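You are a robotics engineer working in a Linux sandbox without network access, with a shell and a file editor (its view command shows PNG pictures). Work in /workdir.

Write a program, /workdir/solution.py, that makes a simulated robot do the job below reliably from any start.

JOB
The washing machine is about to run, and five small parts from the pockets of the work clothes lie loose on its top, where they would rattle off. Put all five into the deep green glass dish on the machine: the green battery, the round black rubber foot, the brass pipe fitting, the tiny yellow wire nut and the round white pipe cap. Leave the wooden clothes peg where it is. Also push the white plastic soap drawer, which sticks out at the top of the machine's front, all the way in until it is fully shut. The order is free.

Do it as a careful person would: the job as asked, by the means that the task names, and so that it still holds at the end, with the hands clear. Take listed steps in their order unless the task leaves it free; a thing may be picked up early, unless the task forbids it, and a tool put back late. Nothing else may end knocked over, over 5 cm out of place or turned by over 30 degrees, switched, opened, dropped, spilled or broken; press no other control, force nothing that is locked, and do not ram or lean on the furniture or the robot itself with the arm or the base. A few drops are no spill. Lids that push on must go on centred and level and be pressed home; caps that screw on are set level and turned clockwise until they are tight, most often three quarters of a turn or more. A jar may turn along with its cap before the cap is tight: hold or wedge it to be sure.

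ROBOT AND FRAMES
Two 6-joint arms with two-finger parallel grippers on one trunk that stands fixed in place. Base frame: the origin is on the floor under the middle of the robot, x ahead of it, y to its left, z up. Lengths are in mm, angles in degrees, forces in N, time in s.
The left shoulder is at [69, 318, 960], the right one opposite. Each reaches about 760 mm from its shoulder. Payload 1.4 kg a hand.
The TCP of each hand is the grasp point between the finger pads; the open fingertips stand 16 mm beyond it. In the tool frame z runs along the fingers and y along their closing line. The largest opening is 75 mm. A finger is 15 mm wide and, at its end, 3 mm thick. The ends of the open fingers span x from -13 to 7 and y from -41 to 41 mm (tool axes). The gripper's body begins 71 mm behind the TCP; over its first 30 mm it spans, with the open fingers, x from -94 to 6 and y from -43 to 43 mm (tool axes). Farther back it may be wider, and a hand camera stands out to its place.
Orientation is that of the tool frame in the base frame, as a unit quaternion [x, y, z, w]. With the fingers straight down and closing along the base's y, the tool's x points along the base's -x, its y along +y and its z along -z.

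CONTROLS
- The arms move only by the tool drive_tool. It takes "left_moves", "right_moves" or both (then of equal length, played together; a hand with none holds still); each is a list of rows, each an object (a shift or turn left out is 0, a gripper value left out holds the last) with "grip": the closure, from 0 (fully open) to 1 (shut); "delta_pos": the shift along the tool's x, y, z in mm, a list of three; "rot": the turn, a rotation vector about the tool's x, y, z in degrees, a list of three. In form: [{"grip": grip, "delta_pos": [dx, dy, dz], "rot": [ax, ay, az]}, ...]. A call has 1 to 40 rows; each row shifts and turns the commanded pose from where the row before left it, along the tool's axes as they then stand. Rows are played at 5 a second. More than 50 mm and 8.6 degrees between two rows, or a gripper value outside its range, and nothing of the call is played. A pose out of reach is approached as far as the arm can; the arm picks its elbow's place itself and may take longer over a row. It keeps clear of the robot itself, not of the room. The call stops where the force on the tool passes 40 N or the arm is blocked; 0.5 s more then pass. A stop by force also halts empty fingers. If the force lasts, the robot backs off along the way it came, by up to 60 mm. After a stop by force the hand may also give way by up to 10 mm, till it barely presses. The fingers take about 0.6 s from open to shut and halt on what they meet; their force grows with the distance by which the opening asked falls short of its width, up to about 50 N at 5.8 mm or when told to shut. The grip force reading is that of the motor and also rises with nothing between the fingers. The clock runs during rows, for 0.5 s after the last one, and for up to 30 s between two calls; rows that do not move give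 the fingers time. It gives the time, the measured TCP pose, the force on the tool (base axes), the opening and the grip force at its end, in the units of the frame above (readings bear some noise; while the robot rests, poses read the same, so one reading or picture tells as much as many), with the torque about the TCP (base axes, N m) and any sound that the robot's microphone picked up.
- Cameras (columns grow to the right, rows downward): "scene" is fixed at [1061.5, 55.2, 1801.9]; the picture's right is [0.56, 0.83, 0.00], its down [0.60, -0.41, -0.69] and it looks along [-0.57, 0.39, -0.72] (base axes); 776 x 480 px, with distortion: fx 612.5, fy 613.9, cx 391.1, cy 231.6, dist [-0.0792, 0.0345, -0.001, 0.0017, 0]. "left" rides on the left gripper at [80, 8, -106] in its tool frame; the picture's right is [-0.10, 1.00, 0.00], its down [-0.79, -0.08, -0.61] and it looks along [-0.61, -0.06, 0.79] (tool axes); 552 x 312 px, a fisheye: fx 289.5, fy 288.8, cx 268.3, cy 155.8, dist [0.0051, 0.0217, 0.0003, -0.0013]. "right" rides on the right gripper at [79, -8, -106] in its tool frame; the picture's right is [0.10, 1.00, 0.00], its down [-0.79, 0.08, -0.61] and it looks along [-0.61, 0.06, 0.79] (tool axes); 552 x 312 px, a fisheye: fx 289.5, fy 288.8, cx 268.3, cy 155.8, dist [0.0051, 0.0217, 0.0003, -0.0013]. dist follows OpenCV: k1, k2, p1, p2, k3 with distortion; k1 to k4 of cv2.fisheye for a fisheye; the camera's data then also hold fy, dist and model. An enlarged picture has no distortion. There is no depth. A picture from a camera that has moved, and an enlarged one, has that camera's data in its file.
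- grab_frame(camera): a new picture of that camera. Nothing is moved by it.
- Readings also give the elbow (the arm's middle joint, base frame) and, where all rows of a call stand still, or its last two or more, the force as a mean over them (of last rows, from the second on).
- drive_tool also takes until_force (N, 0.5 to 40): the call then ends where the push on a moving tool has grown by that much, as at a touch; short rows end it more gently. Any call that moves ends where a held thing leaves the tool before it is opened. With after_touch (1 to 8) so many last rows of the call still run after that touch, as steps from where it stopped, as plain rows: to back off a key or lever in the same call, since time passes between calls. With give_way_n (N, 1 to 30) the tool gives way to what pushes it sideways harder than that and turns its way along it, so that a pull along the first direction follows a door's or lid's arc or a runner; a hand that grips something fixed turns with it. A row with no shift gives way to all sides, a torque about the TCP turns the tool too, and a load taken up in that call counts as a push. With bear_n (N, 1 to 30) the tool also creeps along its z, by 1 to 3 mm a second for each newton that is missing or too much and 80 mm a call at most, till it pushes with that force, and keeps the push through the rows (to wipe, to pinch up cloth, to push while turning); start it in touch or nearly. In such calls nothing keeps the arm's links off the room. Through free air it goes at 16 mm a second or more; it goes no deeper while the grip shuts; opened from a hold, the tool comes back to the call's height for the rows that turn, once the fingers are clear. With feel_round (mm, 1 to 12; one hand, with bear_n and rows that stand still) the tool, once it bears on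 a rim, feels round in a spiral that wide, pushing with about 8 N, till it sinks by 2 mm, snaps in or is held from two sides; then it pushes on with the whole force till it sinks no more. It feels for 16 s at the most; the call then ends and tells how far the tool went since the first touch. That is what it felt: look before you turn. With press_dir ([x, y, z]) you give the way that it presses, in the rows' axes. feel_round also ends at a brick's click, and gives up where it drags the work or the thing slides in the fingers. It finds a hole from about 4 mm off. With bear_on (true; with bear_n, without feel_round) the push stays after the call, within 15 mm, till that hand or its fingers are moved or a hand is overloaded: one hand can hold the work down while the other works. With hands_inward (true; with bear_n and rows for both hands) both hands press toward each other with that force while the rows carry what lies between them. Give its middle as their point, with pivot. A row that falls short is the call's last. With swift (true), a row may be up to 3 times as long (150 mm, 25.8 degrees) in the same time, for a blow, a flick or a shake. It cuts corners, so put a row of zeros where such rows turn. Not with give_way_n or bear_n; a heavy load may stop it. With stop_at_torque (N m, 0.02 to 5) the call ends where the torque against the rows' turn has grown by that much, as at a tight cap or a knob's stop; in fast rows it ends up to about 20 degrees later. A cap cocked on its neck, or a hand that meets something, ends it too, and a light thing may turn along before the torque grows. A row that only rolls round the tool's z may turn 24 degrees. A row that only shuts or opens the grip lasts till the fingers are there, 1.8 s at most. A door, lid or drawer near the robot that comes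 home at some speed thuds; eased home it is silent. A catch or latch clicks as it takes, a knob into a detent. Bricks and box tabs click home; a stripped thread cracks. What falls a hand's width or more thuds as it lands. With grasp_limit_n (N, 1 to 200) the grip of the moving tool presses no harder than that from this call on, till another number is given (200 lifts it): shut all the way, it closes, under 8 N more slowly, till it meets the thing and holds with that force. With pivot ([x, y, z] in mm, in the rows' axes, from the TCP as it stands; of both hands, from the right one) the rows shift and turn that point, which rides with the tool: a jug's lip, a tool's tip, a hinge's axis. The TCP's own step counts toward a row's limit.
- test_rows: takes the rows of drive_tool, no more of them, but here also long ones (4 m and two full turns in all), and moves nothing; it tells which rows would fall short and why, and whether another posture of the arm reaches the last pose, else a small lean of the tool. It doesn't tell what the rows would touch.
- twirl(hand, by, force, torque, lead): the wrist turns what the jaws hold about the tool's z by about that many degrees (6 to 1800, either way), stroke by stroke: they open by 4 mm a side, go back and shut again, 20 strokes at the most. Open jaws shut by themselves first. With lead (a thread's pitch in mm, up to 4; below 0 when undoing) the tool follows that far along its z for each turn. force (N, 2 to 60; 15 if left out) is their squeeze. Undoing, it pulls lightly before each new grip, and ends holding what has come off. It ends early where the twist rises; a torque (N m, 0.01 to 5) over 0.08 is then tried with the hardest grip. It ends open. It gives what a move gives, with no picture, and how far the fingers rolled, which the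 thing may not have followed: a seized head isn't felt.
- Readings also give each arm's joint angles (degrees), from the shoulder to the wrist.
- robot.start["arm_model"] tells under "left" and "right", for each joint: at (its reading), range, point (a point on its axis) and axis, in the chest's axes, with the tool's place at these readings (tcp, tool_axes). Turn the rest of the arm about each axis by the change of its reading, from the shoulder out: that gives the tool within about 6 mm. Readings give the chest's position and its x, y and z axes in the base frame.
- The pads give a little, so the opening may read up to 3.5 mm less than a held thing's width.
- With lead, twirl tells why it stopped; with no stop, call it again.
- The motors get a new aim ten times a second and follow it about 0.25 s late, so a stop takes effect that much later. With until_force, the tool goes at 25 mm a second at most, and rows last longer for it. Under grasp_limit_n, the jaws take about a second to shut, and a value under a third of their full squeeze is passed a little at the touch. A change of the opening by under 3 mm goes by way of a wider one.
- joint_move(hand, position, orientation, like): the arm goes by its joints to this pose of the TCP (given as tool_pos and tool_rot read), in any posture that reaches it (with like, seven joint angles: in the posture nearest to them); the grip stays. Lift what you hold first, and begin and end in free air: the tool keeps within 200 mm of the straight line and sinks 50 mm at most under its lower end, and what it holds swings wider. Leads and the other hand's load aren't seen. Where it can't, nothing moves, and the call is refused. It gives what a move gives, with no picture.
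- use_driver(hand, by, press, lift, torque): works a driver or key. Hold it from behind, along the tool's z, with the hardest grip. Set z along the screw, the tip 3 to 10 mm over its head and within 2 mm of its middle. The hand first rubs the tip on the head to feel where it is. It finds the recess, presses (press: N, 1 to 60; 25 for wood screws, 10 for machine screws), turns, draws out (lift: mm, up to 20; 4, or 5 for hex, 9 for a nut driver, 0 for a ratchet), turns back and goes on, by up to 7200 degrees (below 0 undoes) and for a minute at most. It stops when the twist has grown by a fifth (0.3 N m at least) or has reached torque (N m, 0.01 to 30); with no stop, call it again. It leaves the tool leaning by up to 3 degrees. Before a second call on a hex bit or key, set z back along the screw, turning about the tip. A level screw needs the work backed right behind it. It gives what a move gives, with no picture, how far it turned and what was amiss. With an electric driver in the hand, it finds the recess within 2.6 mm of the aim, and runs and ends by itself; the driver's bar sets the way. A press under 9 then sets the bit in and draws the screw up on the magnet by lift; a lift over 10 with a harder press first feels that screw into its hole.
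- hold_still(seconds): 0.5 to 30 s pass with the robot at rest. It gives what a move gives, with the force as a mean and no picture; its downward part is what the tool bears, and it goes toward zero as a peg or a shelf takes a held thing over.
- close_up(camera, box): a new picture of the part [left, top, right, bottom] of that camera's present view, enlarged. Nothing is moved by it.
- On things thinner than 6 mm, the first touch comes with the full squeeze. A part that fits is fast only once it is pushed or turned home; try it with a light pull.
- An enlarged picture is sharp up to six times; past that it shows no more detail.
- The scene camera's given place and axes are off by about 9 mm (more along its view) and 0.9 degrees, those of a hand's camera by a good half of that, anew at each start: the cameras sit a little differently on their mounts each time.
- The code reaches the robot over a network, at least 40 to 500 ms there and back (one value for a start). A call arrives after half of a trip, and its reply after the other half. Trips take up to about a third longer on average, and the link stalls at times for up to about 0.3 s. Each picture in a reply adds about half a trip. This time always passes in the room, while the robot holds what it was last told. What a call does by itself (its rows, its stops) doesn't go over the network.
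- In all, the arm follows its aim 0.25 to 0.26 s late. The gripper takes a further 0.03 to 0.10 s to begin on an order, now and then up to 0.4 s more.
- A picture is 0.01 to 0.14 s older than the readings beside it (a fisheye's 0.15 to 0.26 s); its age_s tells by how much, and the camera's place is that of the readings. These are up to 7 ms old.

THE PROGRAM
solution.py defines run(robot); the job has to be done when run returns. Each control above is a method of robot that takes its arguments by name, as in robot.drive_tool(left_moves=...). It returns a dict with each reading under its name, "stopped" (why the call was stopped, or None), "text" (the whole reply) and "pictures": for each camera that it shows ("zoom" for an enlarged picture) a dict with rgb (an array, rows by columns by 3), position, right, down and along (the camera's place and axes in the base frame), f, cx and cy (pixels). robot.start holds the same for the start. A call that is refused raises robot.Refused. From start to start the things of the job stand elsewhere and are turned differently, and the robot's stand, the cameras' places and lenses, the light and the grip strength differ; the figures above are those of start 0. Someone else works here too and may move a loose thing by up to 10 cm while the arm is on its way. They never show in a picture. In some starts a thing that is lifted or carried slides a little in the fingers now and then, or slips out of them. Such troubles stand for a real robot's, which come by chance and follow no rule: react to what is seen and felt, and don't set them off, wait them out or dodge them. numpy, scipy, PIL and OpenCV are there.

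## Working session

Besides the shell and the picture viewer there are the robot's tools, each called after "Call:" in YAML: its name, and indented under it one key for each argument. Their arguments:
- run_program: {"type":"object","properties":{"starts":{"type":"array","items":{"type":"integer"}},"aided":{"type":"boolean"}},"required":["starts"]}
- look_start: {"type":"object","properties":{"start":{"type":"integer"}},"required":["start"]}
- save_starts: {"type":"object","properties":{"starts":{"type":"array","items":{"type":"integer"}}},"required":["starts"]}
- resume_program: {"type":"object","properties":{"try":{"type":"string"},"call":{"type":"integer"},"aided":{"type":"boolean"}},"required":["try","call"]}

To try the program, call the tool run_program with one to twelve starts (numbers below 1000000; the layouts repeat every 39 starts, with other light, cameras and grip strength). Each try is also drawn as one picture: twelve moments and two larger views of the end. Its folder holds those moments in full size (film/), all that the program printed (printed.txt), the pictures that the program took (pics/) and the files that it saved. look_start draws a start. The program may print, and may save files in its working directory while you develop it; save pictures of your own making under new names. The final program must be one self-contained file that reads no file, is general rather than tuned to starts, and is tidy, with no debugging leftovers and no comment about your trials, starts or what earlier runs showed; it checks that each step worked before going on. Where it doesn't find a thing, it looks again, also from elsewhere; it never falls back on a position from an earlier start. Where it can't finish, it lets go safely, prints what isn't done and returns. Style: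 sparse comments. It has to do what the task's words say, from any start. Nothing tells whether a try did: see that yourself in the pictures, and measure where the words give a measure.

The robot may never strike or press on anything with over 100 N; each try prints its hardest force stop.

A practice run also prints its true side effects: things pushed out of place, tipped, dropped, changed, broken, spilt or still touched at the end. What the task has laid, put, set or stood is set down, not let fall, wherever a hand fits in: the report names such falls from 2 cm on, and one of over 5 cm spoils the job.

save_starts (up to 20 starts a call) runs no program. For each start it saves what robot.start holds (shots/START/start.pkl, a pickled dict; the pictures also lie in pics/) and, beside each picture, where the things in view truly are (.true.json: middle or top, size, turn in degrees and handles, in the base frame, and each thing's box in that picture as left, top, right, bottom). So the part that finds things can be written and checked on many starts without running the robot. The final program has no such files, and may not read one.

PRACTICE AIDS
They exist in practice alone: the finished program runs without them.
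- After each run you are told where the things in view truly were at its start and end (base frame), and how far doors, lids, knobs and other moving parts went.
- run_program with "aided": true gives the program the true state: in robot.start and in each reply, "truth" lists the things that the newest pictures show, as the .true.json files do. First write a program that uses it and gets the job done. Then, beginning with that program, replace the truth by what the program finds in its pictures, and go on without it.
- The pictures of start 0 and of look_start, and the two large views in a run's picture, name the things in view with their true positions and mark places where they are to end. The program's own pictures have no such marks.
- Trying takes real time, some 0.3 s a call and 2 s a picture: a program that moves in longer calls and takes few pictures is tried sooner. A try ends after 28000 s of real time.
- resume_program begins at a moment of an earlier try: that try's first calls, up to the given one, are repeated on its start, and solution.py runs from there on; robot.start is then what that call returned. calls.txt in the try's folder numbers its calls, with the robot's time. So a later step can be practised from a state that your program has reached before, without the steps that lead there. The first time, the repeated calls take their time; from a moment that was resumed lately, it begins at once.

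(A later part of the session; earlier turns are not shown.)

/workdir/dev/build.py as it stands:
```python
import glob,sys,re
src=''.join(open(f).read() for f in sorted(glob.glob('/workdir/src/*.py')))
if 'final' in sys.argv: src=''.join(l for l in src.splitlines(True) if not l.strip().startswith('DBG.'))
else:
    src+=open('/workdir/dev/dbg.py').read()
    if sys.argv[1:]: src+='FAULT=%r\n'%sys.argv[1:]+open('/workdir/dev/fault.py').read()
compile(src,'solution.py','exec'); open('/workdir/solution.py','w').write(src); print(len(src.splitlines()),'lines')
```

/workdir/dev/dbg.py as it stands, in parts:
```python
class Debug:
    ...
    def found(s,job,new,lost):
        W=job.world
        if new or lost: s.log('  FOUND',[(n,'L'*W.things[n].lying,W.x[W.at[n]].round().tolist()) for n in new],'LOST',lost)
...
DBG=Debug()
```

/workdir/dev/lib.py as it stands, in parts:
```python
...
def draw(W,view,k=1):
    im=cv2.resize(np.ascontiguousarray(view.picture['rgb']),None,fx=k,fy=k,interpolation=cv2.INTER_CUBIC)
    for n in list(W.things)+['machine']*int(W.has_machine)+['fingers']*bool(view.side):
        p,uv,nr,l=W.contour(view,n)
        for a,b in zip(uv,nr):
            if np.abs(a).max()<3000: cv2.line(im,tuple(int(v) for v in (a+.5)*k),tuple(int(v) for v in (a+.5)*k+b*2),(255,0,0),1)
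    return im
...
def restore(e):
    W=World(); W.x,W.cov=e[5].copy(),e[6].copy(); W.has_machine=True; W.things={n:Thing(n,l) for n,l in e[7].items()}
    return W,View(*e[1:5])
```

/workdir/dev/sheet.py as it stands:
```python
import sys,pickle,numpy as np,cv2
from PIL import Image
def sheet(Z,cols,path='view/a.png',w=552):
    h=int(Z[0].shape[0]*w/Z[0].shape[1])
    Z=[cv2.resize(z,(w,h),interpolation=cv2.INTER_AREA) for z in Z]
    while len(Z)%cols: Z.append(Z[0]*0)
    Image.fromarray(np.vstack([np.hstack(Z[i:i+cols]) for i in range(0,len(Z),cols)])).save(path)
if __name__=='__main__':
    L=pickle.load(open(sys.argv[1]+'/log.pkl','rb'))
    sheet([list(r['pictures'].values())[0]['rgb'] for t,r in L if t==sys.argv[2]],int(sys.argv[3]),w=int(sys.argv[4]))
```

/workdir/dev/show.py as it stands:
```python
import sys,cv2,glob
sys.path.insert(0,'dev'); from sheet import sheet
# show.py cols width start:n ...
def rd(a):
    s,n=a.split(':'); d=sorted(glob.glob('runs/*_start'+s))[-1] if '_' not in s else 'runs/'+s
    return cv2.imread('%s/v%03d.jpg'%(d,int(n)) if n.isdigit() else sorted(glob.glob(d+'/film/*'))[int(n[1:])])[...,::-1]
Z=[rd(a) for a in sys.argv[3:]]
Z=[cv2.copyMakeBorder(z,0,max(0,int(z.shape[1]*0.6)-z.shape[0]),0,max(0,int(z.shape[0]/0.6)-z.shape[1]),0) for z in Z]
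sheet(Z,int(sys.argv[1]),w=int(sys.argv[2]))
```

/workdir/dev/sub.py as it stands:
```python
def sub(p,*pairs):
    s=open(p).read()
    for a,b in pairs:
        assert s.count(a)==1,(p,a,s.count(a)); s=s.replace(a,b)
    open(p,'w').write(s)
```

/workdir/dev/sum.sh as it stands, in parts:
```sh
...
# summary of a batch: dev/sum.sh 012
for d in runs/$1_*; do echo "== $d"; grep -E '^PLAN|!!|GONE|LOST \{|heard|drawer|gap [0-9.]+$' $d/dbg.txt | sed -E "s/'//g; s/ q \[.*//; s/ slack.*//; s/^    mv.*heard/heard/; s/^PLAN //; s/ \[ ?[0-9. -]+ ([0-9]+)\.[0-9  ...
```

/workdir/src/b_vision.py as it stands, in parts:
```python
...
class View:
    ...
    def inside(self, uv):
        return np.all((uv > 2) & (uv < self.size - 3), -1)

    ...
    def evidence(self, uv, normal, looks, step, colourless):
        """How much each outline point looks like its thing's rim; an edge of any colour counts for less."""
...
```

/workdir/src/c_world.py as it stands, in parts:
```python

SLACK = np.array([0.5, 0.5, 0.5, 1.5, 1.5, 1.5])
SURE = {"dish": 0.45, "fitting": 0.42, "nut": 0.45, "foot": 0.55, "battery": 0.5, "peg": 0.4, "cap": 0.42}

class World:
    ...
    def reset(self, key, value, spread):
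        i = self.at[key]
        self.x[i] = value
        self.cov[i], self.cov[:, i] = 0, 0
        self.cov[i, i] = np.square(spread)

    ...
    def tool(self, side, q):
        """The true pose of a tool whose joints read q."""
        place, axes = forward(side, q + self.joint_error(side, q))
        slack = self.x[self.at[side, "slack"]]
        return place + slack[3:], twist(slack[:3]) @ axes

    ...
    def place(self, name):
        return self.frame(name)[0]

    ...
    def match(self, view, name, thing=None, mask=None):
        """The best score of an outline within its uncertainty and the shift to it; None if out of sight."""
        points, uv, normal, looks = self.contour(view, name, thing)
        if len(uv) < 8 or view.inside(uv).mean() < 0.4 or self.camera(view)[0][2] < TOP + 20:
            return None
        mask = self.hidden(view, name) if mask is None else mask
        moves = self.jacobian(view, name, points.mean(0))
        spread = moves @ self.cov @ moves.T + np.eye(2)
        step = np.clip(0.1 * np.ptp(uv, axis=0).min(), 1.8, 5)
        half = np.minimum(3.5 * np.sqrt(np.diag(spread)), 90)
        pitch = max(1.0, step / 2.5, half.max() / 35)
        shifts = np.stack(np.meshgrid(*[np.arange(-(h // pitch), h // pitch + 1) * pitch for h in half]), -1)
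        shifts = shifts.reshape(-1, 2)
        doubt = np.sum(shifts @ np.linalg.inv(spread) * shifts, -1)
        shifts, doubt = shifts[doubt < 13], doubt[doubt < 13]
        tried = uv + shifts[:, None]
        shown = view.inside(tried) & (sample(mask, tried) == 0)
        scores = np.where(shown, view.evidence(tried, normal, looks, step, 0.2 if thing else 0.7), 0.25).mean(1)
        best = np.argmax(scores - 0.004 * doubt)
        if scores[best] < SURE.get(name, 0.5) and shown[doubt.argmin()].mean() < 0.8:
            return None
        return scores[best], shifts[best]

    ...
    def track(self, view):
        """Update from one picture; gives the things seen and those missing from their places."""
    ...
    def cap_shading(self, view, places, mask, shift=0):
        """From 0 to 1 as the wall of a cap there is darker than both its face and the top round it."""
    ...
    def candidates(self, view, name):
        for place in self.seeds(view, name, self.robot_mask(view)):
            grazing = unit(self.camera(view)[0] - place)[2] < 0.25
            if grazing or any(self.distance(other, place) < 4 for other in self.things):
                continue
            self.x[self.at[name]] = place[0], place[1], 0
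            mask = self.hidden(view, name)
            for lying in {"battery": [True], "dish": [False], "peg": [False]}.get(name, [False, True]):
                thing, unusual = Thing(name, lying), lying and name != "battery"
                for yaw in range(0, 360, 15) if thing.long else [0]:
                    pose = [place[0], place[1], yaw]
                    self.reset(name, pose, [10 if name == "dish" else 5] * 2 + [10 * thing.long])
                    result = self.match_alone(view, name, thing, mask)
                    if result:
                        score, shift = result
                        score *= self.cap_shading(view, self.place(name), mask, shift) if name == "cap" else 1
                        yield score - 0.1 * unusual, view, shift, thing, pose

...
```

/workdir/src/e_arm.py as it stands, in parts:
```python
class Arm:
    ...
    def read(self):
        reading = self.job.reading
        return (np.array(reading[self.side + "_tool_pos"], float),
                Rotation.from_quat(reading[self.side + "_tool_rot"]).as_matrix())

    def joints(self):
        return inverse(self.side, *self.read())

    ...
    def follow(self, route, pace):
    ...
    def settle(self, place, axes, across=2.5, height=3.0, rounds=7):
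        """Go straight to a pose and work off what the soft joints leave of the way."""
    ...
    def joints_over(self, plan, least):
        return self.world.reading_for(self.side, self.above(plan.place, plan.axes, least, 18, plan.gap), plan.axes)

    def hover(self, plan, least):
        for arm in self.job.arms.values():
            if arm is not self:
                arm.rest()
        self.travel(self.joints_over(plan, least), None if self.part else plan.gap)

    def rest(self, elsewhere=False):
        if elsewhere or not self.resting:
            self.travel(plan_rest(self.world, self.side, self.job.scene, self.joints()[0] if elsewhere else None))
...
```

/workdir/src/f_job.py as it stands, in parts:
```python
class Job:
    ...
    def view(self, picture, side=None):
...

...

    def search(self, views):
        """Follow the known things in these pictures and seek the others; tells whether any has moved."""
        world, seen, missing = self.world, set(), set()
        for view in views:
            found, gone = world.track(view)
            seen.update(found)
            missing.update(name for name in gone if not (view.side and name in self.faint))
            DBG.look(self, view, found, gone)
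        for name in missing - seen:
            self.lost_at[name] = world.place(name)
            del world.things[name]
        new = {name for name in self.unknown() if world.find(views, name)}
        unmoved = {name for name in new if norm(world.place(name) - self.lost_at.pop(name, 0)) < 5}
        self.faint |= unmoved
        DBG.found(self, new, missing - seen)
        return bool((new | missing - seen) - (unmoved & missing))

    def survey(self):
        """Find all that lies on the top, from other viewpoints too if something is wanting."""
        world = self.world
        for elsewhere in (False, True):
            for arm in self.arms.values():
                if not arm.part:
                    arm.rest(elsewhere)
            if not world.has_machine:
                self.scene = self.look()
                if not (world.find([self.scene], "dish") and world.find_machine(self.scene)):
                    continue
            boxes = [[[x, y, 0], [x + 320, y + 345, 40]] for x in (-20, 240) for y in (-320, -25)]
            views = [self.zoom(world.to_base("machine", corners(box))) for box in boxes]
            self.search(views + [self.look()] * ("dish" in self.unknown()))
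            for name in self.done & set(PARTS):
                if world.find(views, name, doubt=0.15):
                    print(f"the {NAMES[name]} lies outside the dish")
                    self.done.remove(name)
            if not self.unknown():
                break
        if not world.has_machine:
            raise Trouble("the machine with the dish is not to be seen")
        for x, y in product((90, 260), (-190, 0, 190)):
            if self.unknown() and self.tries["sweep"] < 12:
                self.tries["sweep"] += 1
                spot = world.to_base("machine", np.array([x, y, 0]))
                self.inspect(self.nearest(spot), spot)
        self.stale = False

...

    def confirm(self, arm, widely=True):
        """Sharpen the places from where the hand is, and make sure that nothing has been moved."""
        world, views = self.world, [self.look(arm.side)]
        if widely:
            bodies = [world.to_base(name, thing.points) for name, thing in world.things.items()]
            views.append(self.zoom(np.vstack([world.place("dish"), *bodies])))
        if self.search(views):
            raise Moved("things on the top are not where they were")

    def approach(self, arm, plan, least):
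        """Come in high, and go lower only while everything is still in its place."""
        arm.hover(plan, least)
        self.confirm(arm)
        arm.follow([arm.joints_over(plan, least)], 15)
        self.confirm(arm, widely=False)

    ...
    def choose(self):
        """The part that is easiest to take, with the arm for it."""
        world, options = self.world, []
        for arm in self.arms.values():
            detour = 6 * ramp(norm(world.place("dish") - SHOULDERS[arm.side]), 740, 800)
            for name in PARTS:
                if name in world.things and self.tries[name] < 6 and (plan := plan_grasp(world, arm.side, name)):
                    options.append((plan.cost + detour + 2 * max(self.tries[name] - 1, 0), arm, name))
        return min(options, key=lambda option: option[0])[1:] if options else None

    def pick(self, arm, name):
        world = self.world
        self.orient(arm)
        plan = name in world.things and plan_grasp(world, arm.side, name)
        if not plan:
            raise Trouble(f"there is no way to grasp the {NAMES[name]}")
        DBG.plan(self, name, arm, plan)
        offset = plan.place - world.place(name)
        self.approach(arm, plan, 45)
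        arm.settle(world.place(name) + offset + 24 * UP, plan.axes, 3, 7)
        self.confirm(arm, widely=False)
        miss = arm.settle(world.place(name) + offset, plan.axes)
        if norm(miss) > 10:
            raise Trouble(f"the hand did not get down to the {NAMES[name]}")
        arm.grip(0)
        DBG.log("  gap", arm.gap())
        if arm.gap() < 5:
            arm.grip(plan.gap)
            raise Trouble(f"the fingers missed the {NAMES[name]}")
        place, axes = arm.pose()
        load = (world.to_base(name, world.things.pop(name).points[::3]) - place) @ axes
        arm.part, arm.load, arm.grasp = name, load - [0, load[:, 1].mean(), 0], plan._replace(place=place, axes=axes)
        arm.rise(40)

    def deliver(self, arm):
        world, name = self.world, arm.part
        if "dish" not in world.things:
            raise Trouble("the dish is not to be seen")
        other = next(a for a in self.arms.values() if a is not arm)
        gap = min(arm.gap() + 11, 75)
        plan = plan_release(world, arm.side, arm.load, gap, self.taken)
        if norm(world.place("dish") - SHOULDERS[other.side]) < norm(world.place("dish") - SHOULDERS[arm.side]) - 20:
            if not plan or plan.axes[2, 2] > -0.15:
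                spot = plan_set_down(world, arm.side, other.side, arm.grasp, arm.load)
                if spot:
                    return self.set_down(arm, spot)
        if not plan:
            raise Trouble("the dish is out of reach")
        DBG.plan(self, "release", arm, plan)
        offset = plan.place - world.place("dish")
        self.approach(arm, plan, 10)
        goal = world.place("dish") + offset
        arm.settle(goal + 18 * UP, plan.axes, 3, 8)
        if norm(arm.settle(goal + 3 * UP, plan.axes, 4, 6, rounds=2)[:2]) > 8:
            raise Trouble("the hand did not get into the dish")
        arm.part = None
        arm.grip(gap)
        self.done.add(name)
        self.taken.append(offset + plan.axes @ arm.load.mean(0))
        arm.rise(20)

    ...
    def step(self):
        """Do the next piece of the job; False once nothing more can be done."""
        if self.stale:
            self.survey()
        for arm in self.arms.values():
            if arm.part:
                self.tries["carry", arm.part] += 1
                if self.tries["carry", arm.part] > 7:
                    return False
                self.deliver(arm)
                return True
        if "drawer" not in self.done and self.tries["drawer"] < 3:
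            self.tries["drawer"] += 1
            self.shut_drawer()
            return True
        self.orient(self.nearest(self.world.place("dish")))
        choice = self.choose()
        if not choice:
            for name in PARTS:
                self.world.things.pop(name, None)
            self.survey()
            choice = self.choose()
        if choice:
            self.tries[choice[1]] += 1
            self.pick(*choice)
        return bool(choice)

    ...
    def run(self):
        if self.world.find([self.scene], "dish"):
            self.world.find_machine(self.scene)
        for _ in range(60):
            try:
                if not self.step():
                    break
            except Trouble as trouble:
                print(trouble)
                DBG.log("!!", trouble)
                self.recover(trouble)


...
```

```bash
cd /workdir && for s in 11 41 61; do echo == $s; grep -vE '^    mv|miss|  push|drawer' runs/015_start$s/dbg.txt | sed -E "s/ slack.*//; s/'//g; s/ cost.*//; s/^ +//" | cut -c1-110 | tail -n +6 | head -64 | tr '\n' ';'; echo; done
```

```text
== 11
look 5 right [dish, fitting, peg] ;PLAN push 100.5 right;look 6 right [dish, fitting, nut, battery, peg] ;!! FAULT shift foot [ 24.  -43.6];PLAN foot right;look 7 right [dish, peg] GONE [foot];look 8 None [dish, fitting, nut, battery, cap, peg] ;FOUND [(foot, , [222.0, -656.0, 0.0])] LOST {foot};!! things on the top are not where they were;!! FAULT shift fitting [-16.5  -5.5];PLAN fitting right;look 9 right [dish, cap] GONE [fitting];look 10 None [dish, cap, peg] ;FOUND [(fitting, , [444.0, -464.0, 0.0])] LOST {fitting};!! things on the top are not where they were;!! FAULT shift nut [  2.1 -60.7];PLAN nut right;look 11 right [dish, fitting, peg] GONE [nut];look 12 None [dish, fitting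, battery, cap, peg] ;FOUND [(nut, , [327.0, -564.0, 0.0])] LOST {nut};!! things on the top are not where they were;PLAN fitting right;look 13 right [dish, fitting, cap] ;look 14 None [dish, fitting, cap, peg] ;look 15 right [dish, fitting, cap] ;look 16 right [dish, fitting, cap] ;gap 20.2;!! FAULT shift dish [-39.8  71.7];PLAN release right;look 17 right [peg] ;look 18 None [nut, battery, cap] ;look 19 right [peg] ;!! FAULT shift cap [  0.6 -38.8];PLAN cap right;look 20 right [] GONE [cap];look 21 None [peg] ;FOUND [(cap, , [529.0, -348.0, 0.0])] LOST {cap};!! things on the top are not where they were;PLAN nut right;look 22 right [battery, peg] ;look 23 None [nut, cap, peg] GONE [dish];FOUND [(dish, , [547.0, -755.0, 0.0])] LOST {dish};!! things on the top are not where they were;PLAN cap right;look 24 right [cap] ;look 25 None [dish, foot, battery, peg] ;look 26 right [cap] ;look 27 right [cap] ;gap 28.9;PLAN release right;look 28 right [dish] ;look 29 None [dish, nut, foot, battery] ;look 30 right [dish] ;PLAN foot right;look 31 right [dish, nut, foot, battery, peg] ;look 32 None [dish, nut, battery, peg] ;look 33 right [dish, nut, foot, battery, peg] ;look 34 right [dish, nut, foot, battery, peg] ;gap 27.3;!! FAULT shift dish [-98.    8.3];PLAN release right;look 35 right [] ;look 36 None [nut, battery, peg] ;look 37 right [] ;
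== 41
look 5 None [foot, battery] ;look 6 None [dish, fitting, nut, foot, battery, cap] ;look 7 None [dish] ;look 8 None [dish, fitting, nut] ;look 9 right [dish, foot, battery, cap] ;FOUND [(peg, , [639.0, -508.0, 136.0])] LOST set();PLAN push 100.5 right;look 10 right [dish, fitting, nut, foot, battery, cap, peg] ;!! FAULT shift foot [ 24.  -43.6];PLAN foot right;look 11 right [battery, cap, peg] GONE [foot];look 12 None [dish, fitting, nut, battery, cap, peg] ;FOUND [(foot, , [482.0, -247.0, 0.0])] LOST {foot};!! things on the top are not where they were;PLAN foot right;look 13 right [dish, fitting, nut, foot, battery, peg] ;look 14 None [dish, fitting, nut, foot, battery, cap, peg] ;look 15 right [dish, fitting, nut, foot, battery, peg] ;look 16 right [dish, fitting, nut, foot, battery, peg] ;gap 27.9;!! FAULT shift dish [-16.5  -5.5];PLAN release right;look 17 right [dish] ;look 18 None [fitting, nut, battery, cap] GONE [dish];look 19 right [dish] ;!! FAULT shift battery [  2.1 -60.7];PLAN battery right;look 20 right [nut, cap, peg] GONE [battery];look 21 None [fitting, nut, cap] GONE [dish];FOUND [(dish, , [755.0, -406.0, 0.0]), (battery, L, [544.0, -213.0, 349.0])] LOST {dish, battery};!! things on the top are not where they were;PLAN battery right;look 22 right [dish, fitting, battery, cap, peg] ;look 23 None [dish, fitting, nut, battery, cap, peg] ;look 24 right [dish, fitting, battery, cap, peg] ;look 25 right [dish, fitting, battery, cap, peg] ;gap 13.2;PLAN release right;look 26 right [dish] ;look 27 None [dish, fitting, nut, cap, peg] ;look 28 right [dish] ;!! FAULT shift fitting [-39.8  71.7];PLAN fitting right;look 29 right [nut, cap] GONE [fitting];look 30 None [dish, nut, cap, peg] ;FOUND [(fitting, , [672.0, -218.0, 0.0])] LOST {fitting};!! things on the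 top are not where they were;PLAN fitting right;look 31 right [dish, fitting, nut, cap] ;look 32 None [dish, fitting, nut, cap, peg] ;look 33 right [dish, fitting, nut, cap] ;look 34 right [dish, fitting, nut, cap] ;gap 20.0;!! FAULT shift dish [-17.8  50.5];PLAN release right;look 35 right [] ;look 36 None [nut, cap] ;look 37 right [] ;!! FAULT shift cap [32.7 36.8];PLAN cap right;look 38 right [nut] ;look 39 None [nut] GONE [dish, cap];FOUND [(dish, , [753.0, -407.0, 0.0])] LOST {dish, cap};!! things on the top are not where they were;
== 61
look 5 right [dish, fitting, nut, foot, cap, peg] ;PLAN push 100.5 right;look 6 right [dish, fitting, nut, foot, cap, peg] ;!! FAULT shift foot [-16.5  -5.5];PLAN foot right;look 7 right [dish, fitting, cap] GONE [foot];look 8 None [dish, fitting, nut, cap, peg] ;FOUND [(foot, , [481.0, -253.0, 0.0])] LOST {foot};!! things on the top are not where they were;!! FAULT shift fitting [  2.1 -60.7];PLAN fitting right;look 9 right [dish, nut, cap, peg] ;look 10 None [dish, nut, foot, cap] ;look 11 right [dish, nut, foot, cap, peg] GONE [fitting];FOUND [(fitting, , [528.0, -281.0, 0.0])] LOST {fitting};!! things on the top are not where they were;PLAN fitting right;look 12 right [dish, fitting, nut, cap] ;look 13 None [dish, fitting, nut, foot, cap] ;look 14 right [dish, fitting, foot, cap] ;look 15 right [dish, fitting, foot, cap] ;gap 17.8;!! FAULT shift dish [10.6 35.7];PLAN release right;look 16 right [] ;look 17 None [nut, foot, battery, cap, peg] ;look 18 right [] ;PLAN foot right;look 19 right [dish, foot] ;look 20 None [nut, cap, peg] GONE [dish];look 21 right [dish, foot] ;look 22 right [dish, foot, cap] ;gap 28.4;PLAN release right;look 23 right [] ;look 24 None [nut, battery, cap, peg] ;look 25 right [nut] ;!! FAULT shift cap [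  0.6 -38.8];PLAN cap right;look 26 right [dish] GONE [cap];look 27 None [nut] ;FOUND [(cap, , [586.0, -181.0, 0.0])] LOST {cap};!! things on the top are not where they were;PLAN cap right;look 28 right [nut, cap] ;look 29 None [nut] ;look 30 right [nut, cap] ;look 31 right [nut, cap] ;gap 28.8;!! FAULT shift dish [-98.    8.3];PLAN release right;look 32 right [nut, peg] ;look 33 None [nut, battery] ;look 34 right [nut, peg] ;!! FAULT shift battery [ 74.7 -17.1];PLAN battery right;look 35 right [peg] ;look 36 None [nut, peg] GONE [dish, battery];FOUND [(dish, , [650.0, -447.0, 0.0]), (battery, L, [350.0, -483.0, 225.0])] LOST {dish, battery};!! things on the top are not where they were;PLAN battery right;look 37 right [dish, battery, peg] ;look 38 None [dish, nut, battery, peg] ;look 39 right [dish, battery, peg] ;
```

```bash
cd /workdir && python - <<'E'
exec(open('dev/sub.py').read())
sub('src/c_world.py',
('''        if scores[best] < SURE.get(name, 0.5) and shown[doubt.argmin()].mean() < 0.8:''',
 '''        if scores[best] < SURE.get(name, 0.5) and shown[doubt.argmin()].mean() < (0.6 if name == "dish" else 0.8):'''))
sub('src/f_job.py',
('''    def search(self, views):''','''    def search(self, views, target=None):'''),
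('''        for name in missing - seen:
            self.lost_at[name] = world.place(name)
            del world.things[name]
''','''        unproven = {target} & set(world.things) - self.faint
        lost = (missing | unproven) - seen | missing & {"dish"}
        for name in lost:
            self.lost_at[name] = world.place(name)
            del world.things[name]
'''),
('''        DBG.found(self, new, missing - seen)
        return bool((new | missing - seen) - (unmoved & missing))''','''        DBG.found(self, new, lost)
        return bool((new | lost) - (unmoved & lost))'''),
('''                if not arm.part:
                    arm.rest(elsewhere)
''','''                if arm.part:
                    arm.hover(arm.grasp, 50)
                else:
                    arm.rest(elsewhere)
'''),
('''    def confirm(self, arm, widely=True):
        """Sharpen the places from where the hand is, and make sure that nothing has been moved."""''',
'''    def confirm(self, arm, target=None, widely=True):
        """Sharpen the places from where the hand is; the target must be seen, and nothing may have moved."""'''),
('if self.search(views):','if self.search(views, target):'),
('def approach(self, arm, plan, least):','def approach(self, arm, plan, least, target=None):'),
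('''        arm.follow([arm.joints_over(plan, least)], 15)
        self.confirm(arm, widely=False)''','''        arm.follow([arm.joints_over(plan, least)], 15)
        self.confirm(arm, target)'''),
('''        self.approach(arm, plan, 45)
        arm.settle(world''','''        self.approach(arm, plan, 45, name)
        arm.settle(world'''),
('self.approach(arm, plan, 10)','self.approach(arm, plan, 10, "dish")'),
('''        self.done.add(name)
        self.taken''','''        self.done.add(name)
        self.faint.clear()
        self.taken'''),
('self.tries[name] < 6','self.tries[name] < 8'),
('''self.tries["carry", arm.part] > 7''','''self.tries["carry", arm.part] > 10'''),
('for _ in range(60):\n            try','for _ in range(100):\n            try'),
)
E
cat > dev/t19.py <<'E'
import glob,sys,re,collections
C=collections.Counter()
for d in sorted(sum([glob.glob('runs/%s_*'%a) for a in sys.argv[1:]],[])):
    if not glob.glob(d+'/dbg.txt'): continue
    t=None
    for l in open(d+'/dbg.txt'):
        if l.startswith('PLAN'): t=l.split()[1].replace('release','dish'); k=0
        elif l.startswith('  gap') or l.startswith('!!'): t=None
        elif t and t not in('push','set') and re.match(r'  look \d+ (left|right)',l):
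            k+=1; ok="'%s'"%t in l.split(']')[0]; C[t=='dish',k,ok]+=1
            if not ok: print(d,t,k,l[:60].strip())
print(sorted(C.items()))
E
python dev/t19.py 013 014; python dev/build.py move
```

```text
runs/013_start72 cap 2 look 29 right [] GONE ['cap'] slack [0. 0. 0. 0. 0. 0.] mo
runs/013_start72 cap 2 look 36 right [] GONE ['cap'] slack [0. 0. 0. 0. 0. 0.] mo
runs/013_start75 dish 1 look 10 right []  slack [0. 0. 0. 0. 0. 0.] mount [ 4.1  7
runs/013_start75 dish 1 look 15 right []  slack [0. 0. 0. 0. 0. 0.] mount [ 4.7  7
runs/013_start75 dish 1 look 20 right []  slack [0. 0. 0. 0. 0. 0.] mount [ 4.9  8
runs/013_start75 dish 1 look 25 right []  slack [0. 0. 0. 0. 0. 0.] mount [ 5.   8
runs/013_start77 nut 1 look 22 right ['dish', 'cap']  slack [ 0.1 -0.4 -0.1 -0.
runs/014_start100014 dish 1 look 25 right []  slack [0. 0. 0. 0. 0. 0.] mount [-1.6  6
runs/014_start5002 dish 1 look 30 right []  slack [0. 0. 0. 0. 0. 0.] mount [-3.9  4
[((False, 1, False), 1), ((False, 1, True), 84), ((False, 2, False), 2), ((False, 2, True), 83), ((True, 1, False), 6), ((True, 1, True), 79), ((True, 2, True), 1)]
1373 lines
```

```bash
cd /workdir && python dev/show.py 3 660 75:10 100014:25 5002:30 75:11 100014:26 5002:31 2032:10 1004:10 72:37
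```

```text
(no output)
```

View /workdir/view/a.png

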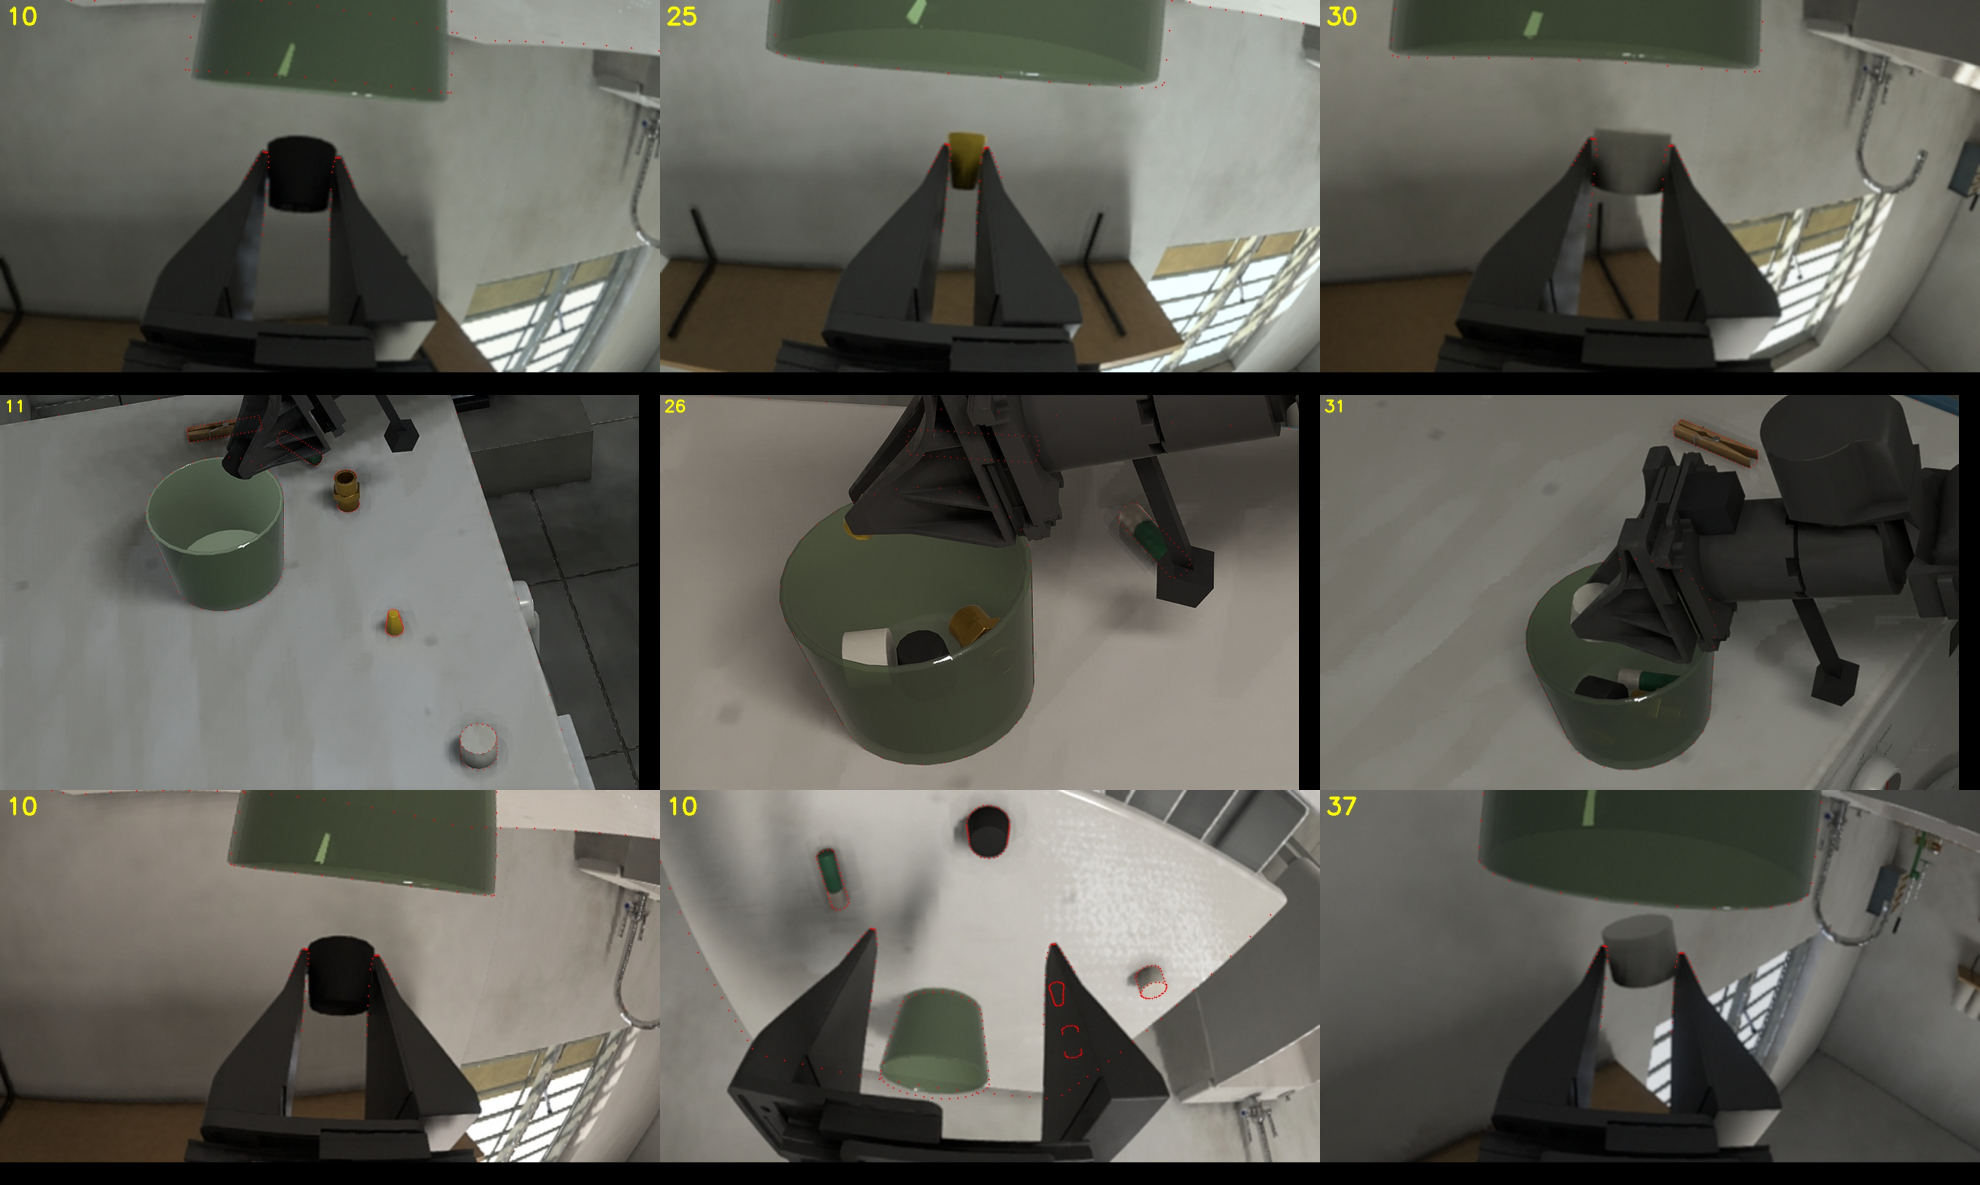

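```bash
cd /workdir && python - <<'E'
exec(open('dev/sub.py').read())
sub('src/c_world.py',
('''        scores = np.where(shown, view.evidence(tried, normal, looks, step, 0.2 if thing else 0.7), 0.25).mean(1)
''','''        evidence = np.where(shown, view.evidence(tried, normal, looks, step, 0.2 if thing else 0.7), 0.25)
        scores = np.average(evidence, 1, np.where(shown, 1, 0.4 if name == "dish" else 1))
'''),
('view.inside(uv).mean() < 0.4','view.inside(uv).mean() < 0.3'))
E
cat > dev/t20.py <<'E'
exec(open('/workdir/dev/lib.py').read())
import collections,re
S=collections.defaultdict(list); rng=np.random.default_rng(0)
for d in sorted(sum([glob.glob('runs/%s_*'%a) for a in sys.argv[1:]],[])):
    if not glob.glob(d+'/views.pkl'): continue
    ids=[];t=None
    for l in open(d+'/dbg.txt'):
        if l.startswith('PLAN'): t=l.split()[1]; k=0
        elif t=='release' and l.startswith('  look') and k<2: ids.append(int(l.split()[1])); k+=1
    for e in pickle.load(open(d+'/views.pkl','rb')):
        if e[0] not in ids: continue
        W,v=restore(e)
        if v.side: W.reset((v.side,'slack'),0,SLACK)
        m=W.match(v,'dish'); S[bool(v.side),0].append(m[0] if m else 0)
        if v.side and (not m or m[0]<.55): print(d,e[0],m)
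        for r in (15,25,40,70):
            x=W.x.copy(); a=rng.uniform(0,6.3); W.x[W.at['dish'][:2]]+=np.array([np.cos(a),np.sin(a)])*r; m=W.match(v,'dish'); W.x=x
            S[bool(v.side),r].append(m[0] if m else 0)
for n in sorted(S): print(n,len(S[n]),np.percentile(S[n],[0,10,50,90,100])*100,np.mean(np.array(S[n])>.45).round(2))
E
python dev/t20.py 013 014; grep -E 'look' runs/013_start75/dbg.txt | grep right | cut -c1-170
```

```text
runs/013_start75 10 (np.float64(0.5305131052786246), array([-10.,   8.]))
runs/013_start75 15 (np.float64(0.47400240255361514), array([ -2., -12.]))
runs/013_start75 20 (np.float64(0.535542563253631), array([-12., -14.]))
runs/013_start75 25 (np.float64(0.53267579468397), array([ -4., -12.]))
(False, 0) 85 [ 0.   0.  64.7 76.1 80.7] 0.86
(False, 15) 85 [ 0.   0.  12.1 30.8 53.6] 0.02
(False, 25) 85 [ 0.   0.   5.8 18.7 44.5] 0.0
(False, 40) 85 [ 0.   0.   0.  10.2 18.7] 0.0
(False, 70) 85 [ 0.   0.   0.   9.  25.1] 0.0
(True, 0) 85 [47.4 61.  70.3 78.1 81.3] 1.0
(True, 15) 85 [ 0.   0.  55.6 69.7 78.7] 0.79
(True, 25) 85 [ 0.   0.   0.  60.4 71.9] 0.39
(True, 40) 85 [ 0.   0.   0.  53.2 70.6] 0.19
(True, 70) 85 [ 0.   0.   0.  56.  64.4] 0.14
  look 5 right ['dish', 'fitting', 'nut', 'foot', 'battery', 'cap', 'peg']  slack [ 0.   0.2  0.   0.2 -0.2  0.3] mount [ 3.4  6.9 -1.4]
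  look 6 right ['dish', 'fitting', 'nut', 'battery', 'cap']  slack [-0.1 -0.1  0.4  0.5 -0.1 -1.5] mount [ 4.  7. -1.]
  look 7 right ['dish', 'fitting', 'foot', 'battery', 'peg']  slack [-0.  -0.  -0.  -0.2  0.7  1.1] mount [ 4.1  7.1 -0.8]
  look 9 right ['dish', 'fitting', 'foot', 'battery', 'peg']  slack [-0.  -0.   0.  -0.2  0.7  0.9] mount [ 4.1  7.4 -0.7]
  look 10 right []  slack [0. 0. 0. 0. 0. 0.] mount [ 4.1  7.4 -0.7]
  look 12 right ['dish', 'fitting', 'nut', 'battery', 'peg']  slack [-0.2  0.1  0.1 -3.4  0.8 -2. ] mount [ 4.6  7.7 -0.4]
  look 14 right ['dish', 'fitting', 'nut', 'battery', 'peg']  slack [-0.2 -0.2  0.1 -1.5  0.4  0.2] mount [ 4.7  7.7 -0.4]
  look 15 right []  slack [0. 0. 0. 0. 0. 0.] mount [ 4.7  7.7 -0.4]
  look 17 right ['dish', 'nut', 'cap']  slack [-0.2 -0.1 -0.3  0.5 -2.3 -1.5] mount [ 4.8  7.9 -0.3]
  look 19 right ['dish', 'nut', 'cap']  slack [-0.1 -0.1 -0.3  0.5 -2.1 -0.7] mount [ 4.9  8.  -0.2]
  look 20 right []  slack [0. 0. 0. 0. 0. 0.] mount [ 4.9  8.  -0.2]
  look 22 right ['cap']  slack [-0.2 -0.1  0.1  0.1 -1.6 -0.9] mount [ 5.   8.1 -0.2]
  look 24 right ['cap']  slack [-0.1 -0.1 -0.   0.5 -2.2  0.3] mount [ 5.   8.2 -0.1]
  look 25 right []  slack [0. 0. 0. 0. 0. 0.] mount [ 5.   8.2 -0.1]
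  look 27 right ['dish', 'battery', 'peg']  slack [ 0.6 -0.5 -0.1 -0.9 -2.1  0.8] mount [ 4.7  7.8 -0.3]
  look 29 right ['dish', 'battery', 'peg']  slack [ 0.4 -0.5  0.2 -2.9  1.2  1.6] mount [ 4.7  7.3 -0.4]
  look 30 right ['dish']  slack [-0.1  0.4 -0.1 -2.4 -0.5  3.3] mount [ 4.2  7.3 -0.7]
```

```bash
cd /workdir && python - <<'E'
exec(open('dev/sub.py').read())
sub('src/c_world.py',
('''        scores = np.average(evidence, 1, np.where(shown, 1, 0.4 if name == "dish" else 1))
''','''        scores, enough = evidence.mean(1), 0.8
        if name == "dish":
            # The dish is often half hidden; then both its upright and its level edges have to fit.
            scores = np.min([np.average(evidence, 1, np.where(shown, 1, 0.3) * n**2) for n in normal.T], 0)
            enough = 0.8 if scores.max() > 0.3 else 0.4
'''),
('''(0.6 if name == "dish" else 0.8):''','enough:'),
('SLACK = np.array([0.5, 0.5, 0.5, 1.5, 1.5, 1.5])','SLACK = np.array([0.7, 0.7, 0.7, 2.0, 2.0, 2.0])'))
E
python dev/t20.py 013 014; python - <<'E'
exec(open('/workdir/dev/lib.py').read())
Z=[]
for n in (10,15,20,25):
    e=[e for e in pickle.load(open('runs/013_start75/views.pkl','rb')) if e[0]==n][0]
    W,v=restore(e); p=W.tool(v.side,v.joints[v.side])[0]-W.place('dish'); Z.append(draw(W,v,2)); print(W.track(v),W.x[W.at[v.side,'slack']],W.tool(v.side,v.joints[v.side])[0]-W.place('dish')-p,v.joints[v.side]); Z.append(draw(W,v,2))
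sheet([z[:330] for z in Z],2,w=900)
E
```

```text
runs/013_start44 10 (np.float64(0.5146734449392378), array([4., 0.]))
runs/013_start44 26 (np.float64(0.47810947920016555), array([-8.,  6.]))
runs/013_start48 10 (np.float64(0.5195618899006345), array([4., 4.]))
runs/013_start48 25 (np.float64(0.5056056399732921), array([4., 0.]))
runs/013_start48 30 (np.float64(0.5385384842950292), array([2., 4.]))
runs/013_start65 10 (np.float64(0.5316932492613226), array([ 2., -4.]))
runs/013_start65 15 (np.float64(0.5439409106655143), array([-2., -2.]))
runs/013_start65 25 (np.float64(0.5400094923074986), array([-2.,  0.]))
runs/013_start72 10 (np.float64(0.5064813787326459), array([0., 0.]))
runs/013_start72 15 (np.float64(0.4776626958554906), array([-6.,  2.]))
runs/013_start72 20 (np.float64(0.4771780582601719), array([ 4., -2.]))
runs/013_start72 37 (np.float64(0.5072986211432745), array([-6.,  0.]))
runs/013_start75 10 (np.float64(0.4520584315205296), array([-14.,  12.]))
runs/013_start75 15 None
runs/013_start75 20 (np.float64(0.45372327448068794), array([-24., -12.]))
runs/013_start75 25 None
runs/013_start75 30 (np.float64(0.5286909105329256), array([  2., -14.]))
runs/013_start77 10 (np.float64(0.5052806534116915), array([ 4., -2.]))
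runs/013_start77 15 (np.float64(0.4910403254965003), array([ 4., -2.]))
runs/013_start77 20 (np.float64(0.4889561416394367), array([-2., -4.]))
runs/013_start77 25 (np.float64(0.46514481257543544), array([-4., -2.]))
runs/013_start77 30 (np.float64(0.4802034036587486), array([-2., -2.]))
runs/014_start100014 10 (np.float64(0.4700765362083259), array([ 2., -2.]))
runs/014_start100014 25 (np.float64(0.46953266153011763), array([-10.,  -2.]))
runs/014_start100014 30 (np.float64(0.5487566367158703), array([ 0., -2.]))
runs/014_start2032 30 (np.float64(0.538865594497276), array([-2., -2.]))
runs/014_start4025 15 (np.float64(0.46193494750994457), array([-8., -4.]))
runs/014_start4025 20 (np.float64(0.5068879517271879), array([-6., -2.]))
runs/014_start4025 25 (np.float64(0.4681266841473087), array([-8.,  0.]))
runs/014_start4025 30 (np.float64(0.47641806889406096), array([0., 0.]))
runs/014_start5002 10 (np.float64(0.4656566944921977), array([2., 0.]))
runs/014_start5002 15 (np.float64(0.47876189081681914), array([ 2., -2.]))
runs/014_start5002 20 (np.float64(0.4546026766704327), array([-4., -2.]))
runs/014_start5002 25 (np.float64(0.45089478595350757), array([0., 0.]))
runs/014_start5002 30 None
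runs/014_start80043 25 (np.float64(0.5280371176251719), array([ 2., -4.]))
(False, 0) 85 [ 0.   0.  64.2 75.2 79.5] 0.86
(False, 15) 85 [ 0.   0.  10.9 22.3 29.2] 0.0
(False, 25) 85 [ 0.   0.   6.  15.8 25.8] 0.0
(False, 40) 85 [ 0.   0.   4.3 10.1 27.3] 0.0
(False, 70) 85 [ 0.   0.   3.3  9.8 17.1] 0.0
(True, 0) 85 [ 0.  46.5 58.4 74.4 79.3] 0.96
(True, 15) 85 [ 0.   0.  26.  60.7 72.9] 0.44
(True, 25) 85 [ 0.   0.  11.2 29.2 65.1] 0.07
(True, 40) 85 [ 0.   0.  11.4 27.6 57.8] 0.02
(True, 70) 85 [ 0.   0.   7.2 21.8 51.6] 0.02
(['dish'], []) [-0.2  0.   0.  -2.   2.4 -0.9] [-3.   3.6 -3.8] [11.9 60.5 41.4 -0.5  1.4  0.8]
([], []) [0. 0. 0. 0. 0. 0.] [0. 0. 0.] [ 11.8  65.8  38.6 -11.1   1.6   0.7]
(['dish'], []) [-0.1 -0.3  0.1  0.1  0.6  2.2] [0.1 0.7 4. ] [10.7 62.9 37.6 -4.9 -0.5  0.5]
([], []) [0. 0. 0. 0. 0. 0.] [0. 0. 0.] [14.5 62.1 40.2 -6.6  3.2  1.4]
```

View /workdir/view/a.png

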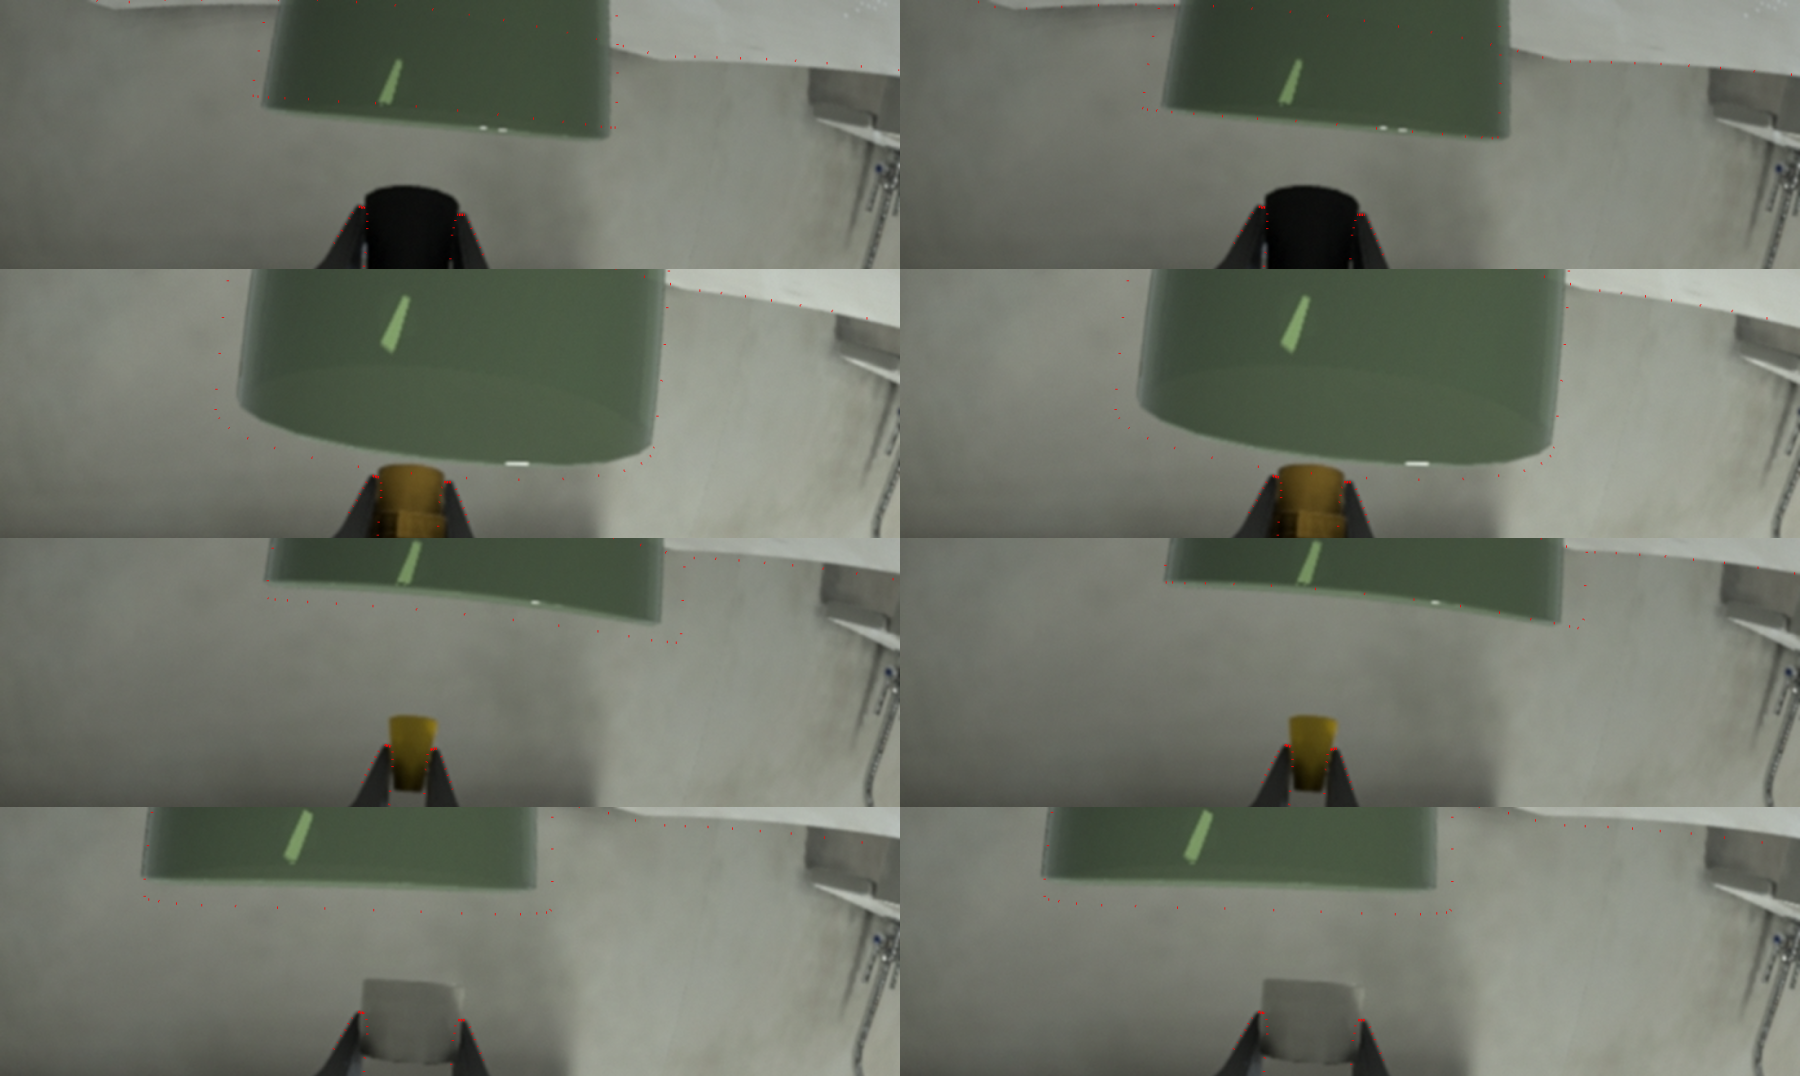

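```bash
cd /workdir && python - <<'E'
exec(open('dev/sub.py').read())
sub('src/c_world.py',
('''        shifts, doubt = shifts[doubt < 13], doubt[doubt < 13]
        tried = uv + shifts[:, None]
''','''        growth = np.arange(-3, 4) if view.side and name == "dish" else [0]
        shifts = np.vstack([shifts[doubt < 13, None] + 0.03 * g * (uv - uv.mean(0)) for g in growth])
        doubt, tried = np.concatenate([doubt[doubt < 13] + g**2 for g in growth]), uv + shifts
'''),
('"dish": 0.45,','"dish": 0.42,'),
('self.cap_shading(view, self.place(name), mask, shift) if','self.cap_shading(view, self.place(name), mask, shift[0]) if'))
E
sed -i 's/m\[0\]<.55): print(d,e\[0\],m)/m[0]<.48): print(d,e[0],m and m[0])/' dev/t20.py; time python dev/t20.py 013 014; python - <<'E'
exec(open('/workdir/dev/lib.py').read())
Z=[]
for n in (10,15,20,25):
    e=[e for e in pickle.load(open('runs/013_start75/views.pkl','rb')) if e[0]==n][0]
    W,v=restore(e); p=W.tool(v.side,v.joints[v.side])[0]-W.place('dish');  print(W.track(v),W.x[W.at[v.side,'slack']],W.tool(v.side,v.joints[v.side])[0]-W.place('dish')-p,v.joints[v.side]); Z.append(draw(W,v,2))
sheet([z[:330] for z in Z],2,w=800)
E
```

```text
runs/014_start100014 10 0.4700765362083259
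runs/014_start5002 25 0.47254196155987643
runs/014_start5002 30 0.4617491848154816
(False, 0) 85 [ 0.   0.  64.2 75.2 79.5] 0.86
(False, 15) 85 [ 0.   0.  10.9 22.3 29.2] 0.0
(False, 25) 85 [ 0.   0.   6.  15.8 25.8] 0.0
(False, 40) 85 [ 0.   0.   4.3 10.1 27.3] 0.0
(False, 70) 85 [ 0.   0.   3.3  9.8 17.1] 0.0
(True, 0) 85 [46.2 51.1 66.8 75.4 79.3] 1.0
(True, 15) 85 [ 0.   0.  50.6 70.6 78.6] 0.67
(True, 25) 85 [ 0.   0.   9.4 51.5 70.2] 0.14
(True, 40) 85 [ 0.   0.  11.4 28.2 79.5] 0.04
(True, 70) 85 [ 0.   0.   8.7 24.3 58.1] 0.04
real	0m21.495s
user	0m21.312s
sys	0m0.824s
Traceback (most recent call last):
  File "<stdin>", line 5, in <module>
  File "/workdir/src/c_world.py", line 240, in track
    elif result and self.absorb(view, name, result[1]):
                    ~~~~~~~~~~~^^^^^^^^^^^^^^^^^^^^^^^
  File "/workdir/src/c_world.py", line 195, in absorb
    rest = np.sum((miss - shift) * normal, -1) / width
                   ~~~~~^~~~~~~
ValueError: operands could not be broadcast together with shapes (25,2) (48,2) 
```

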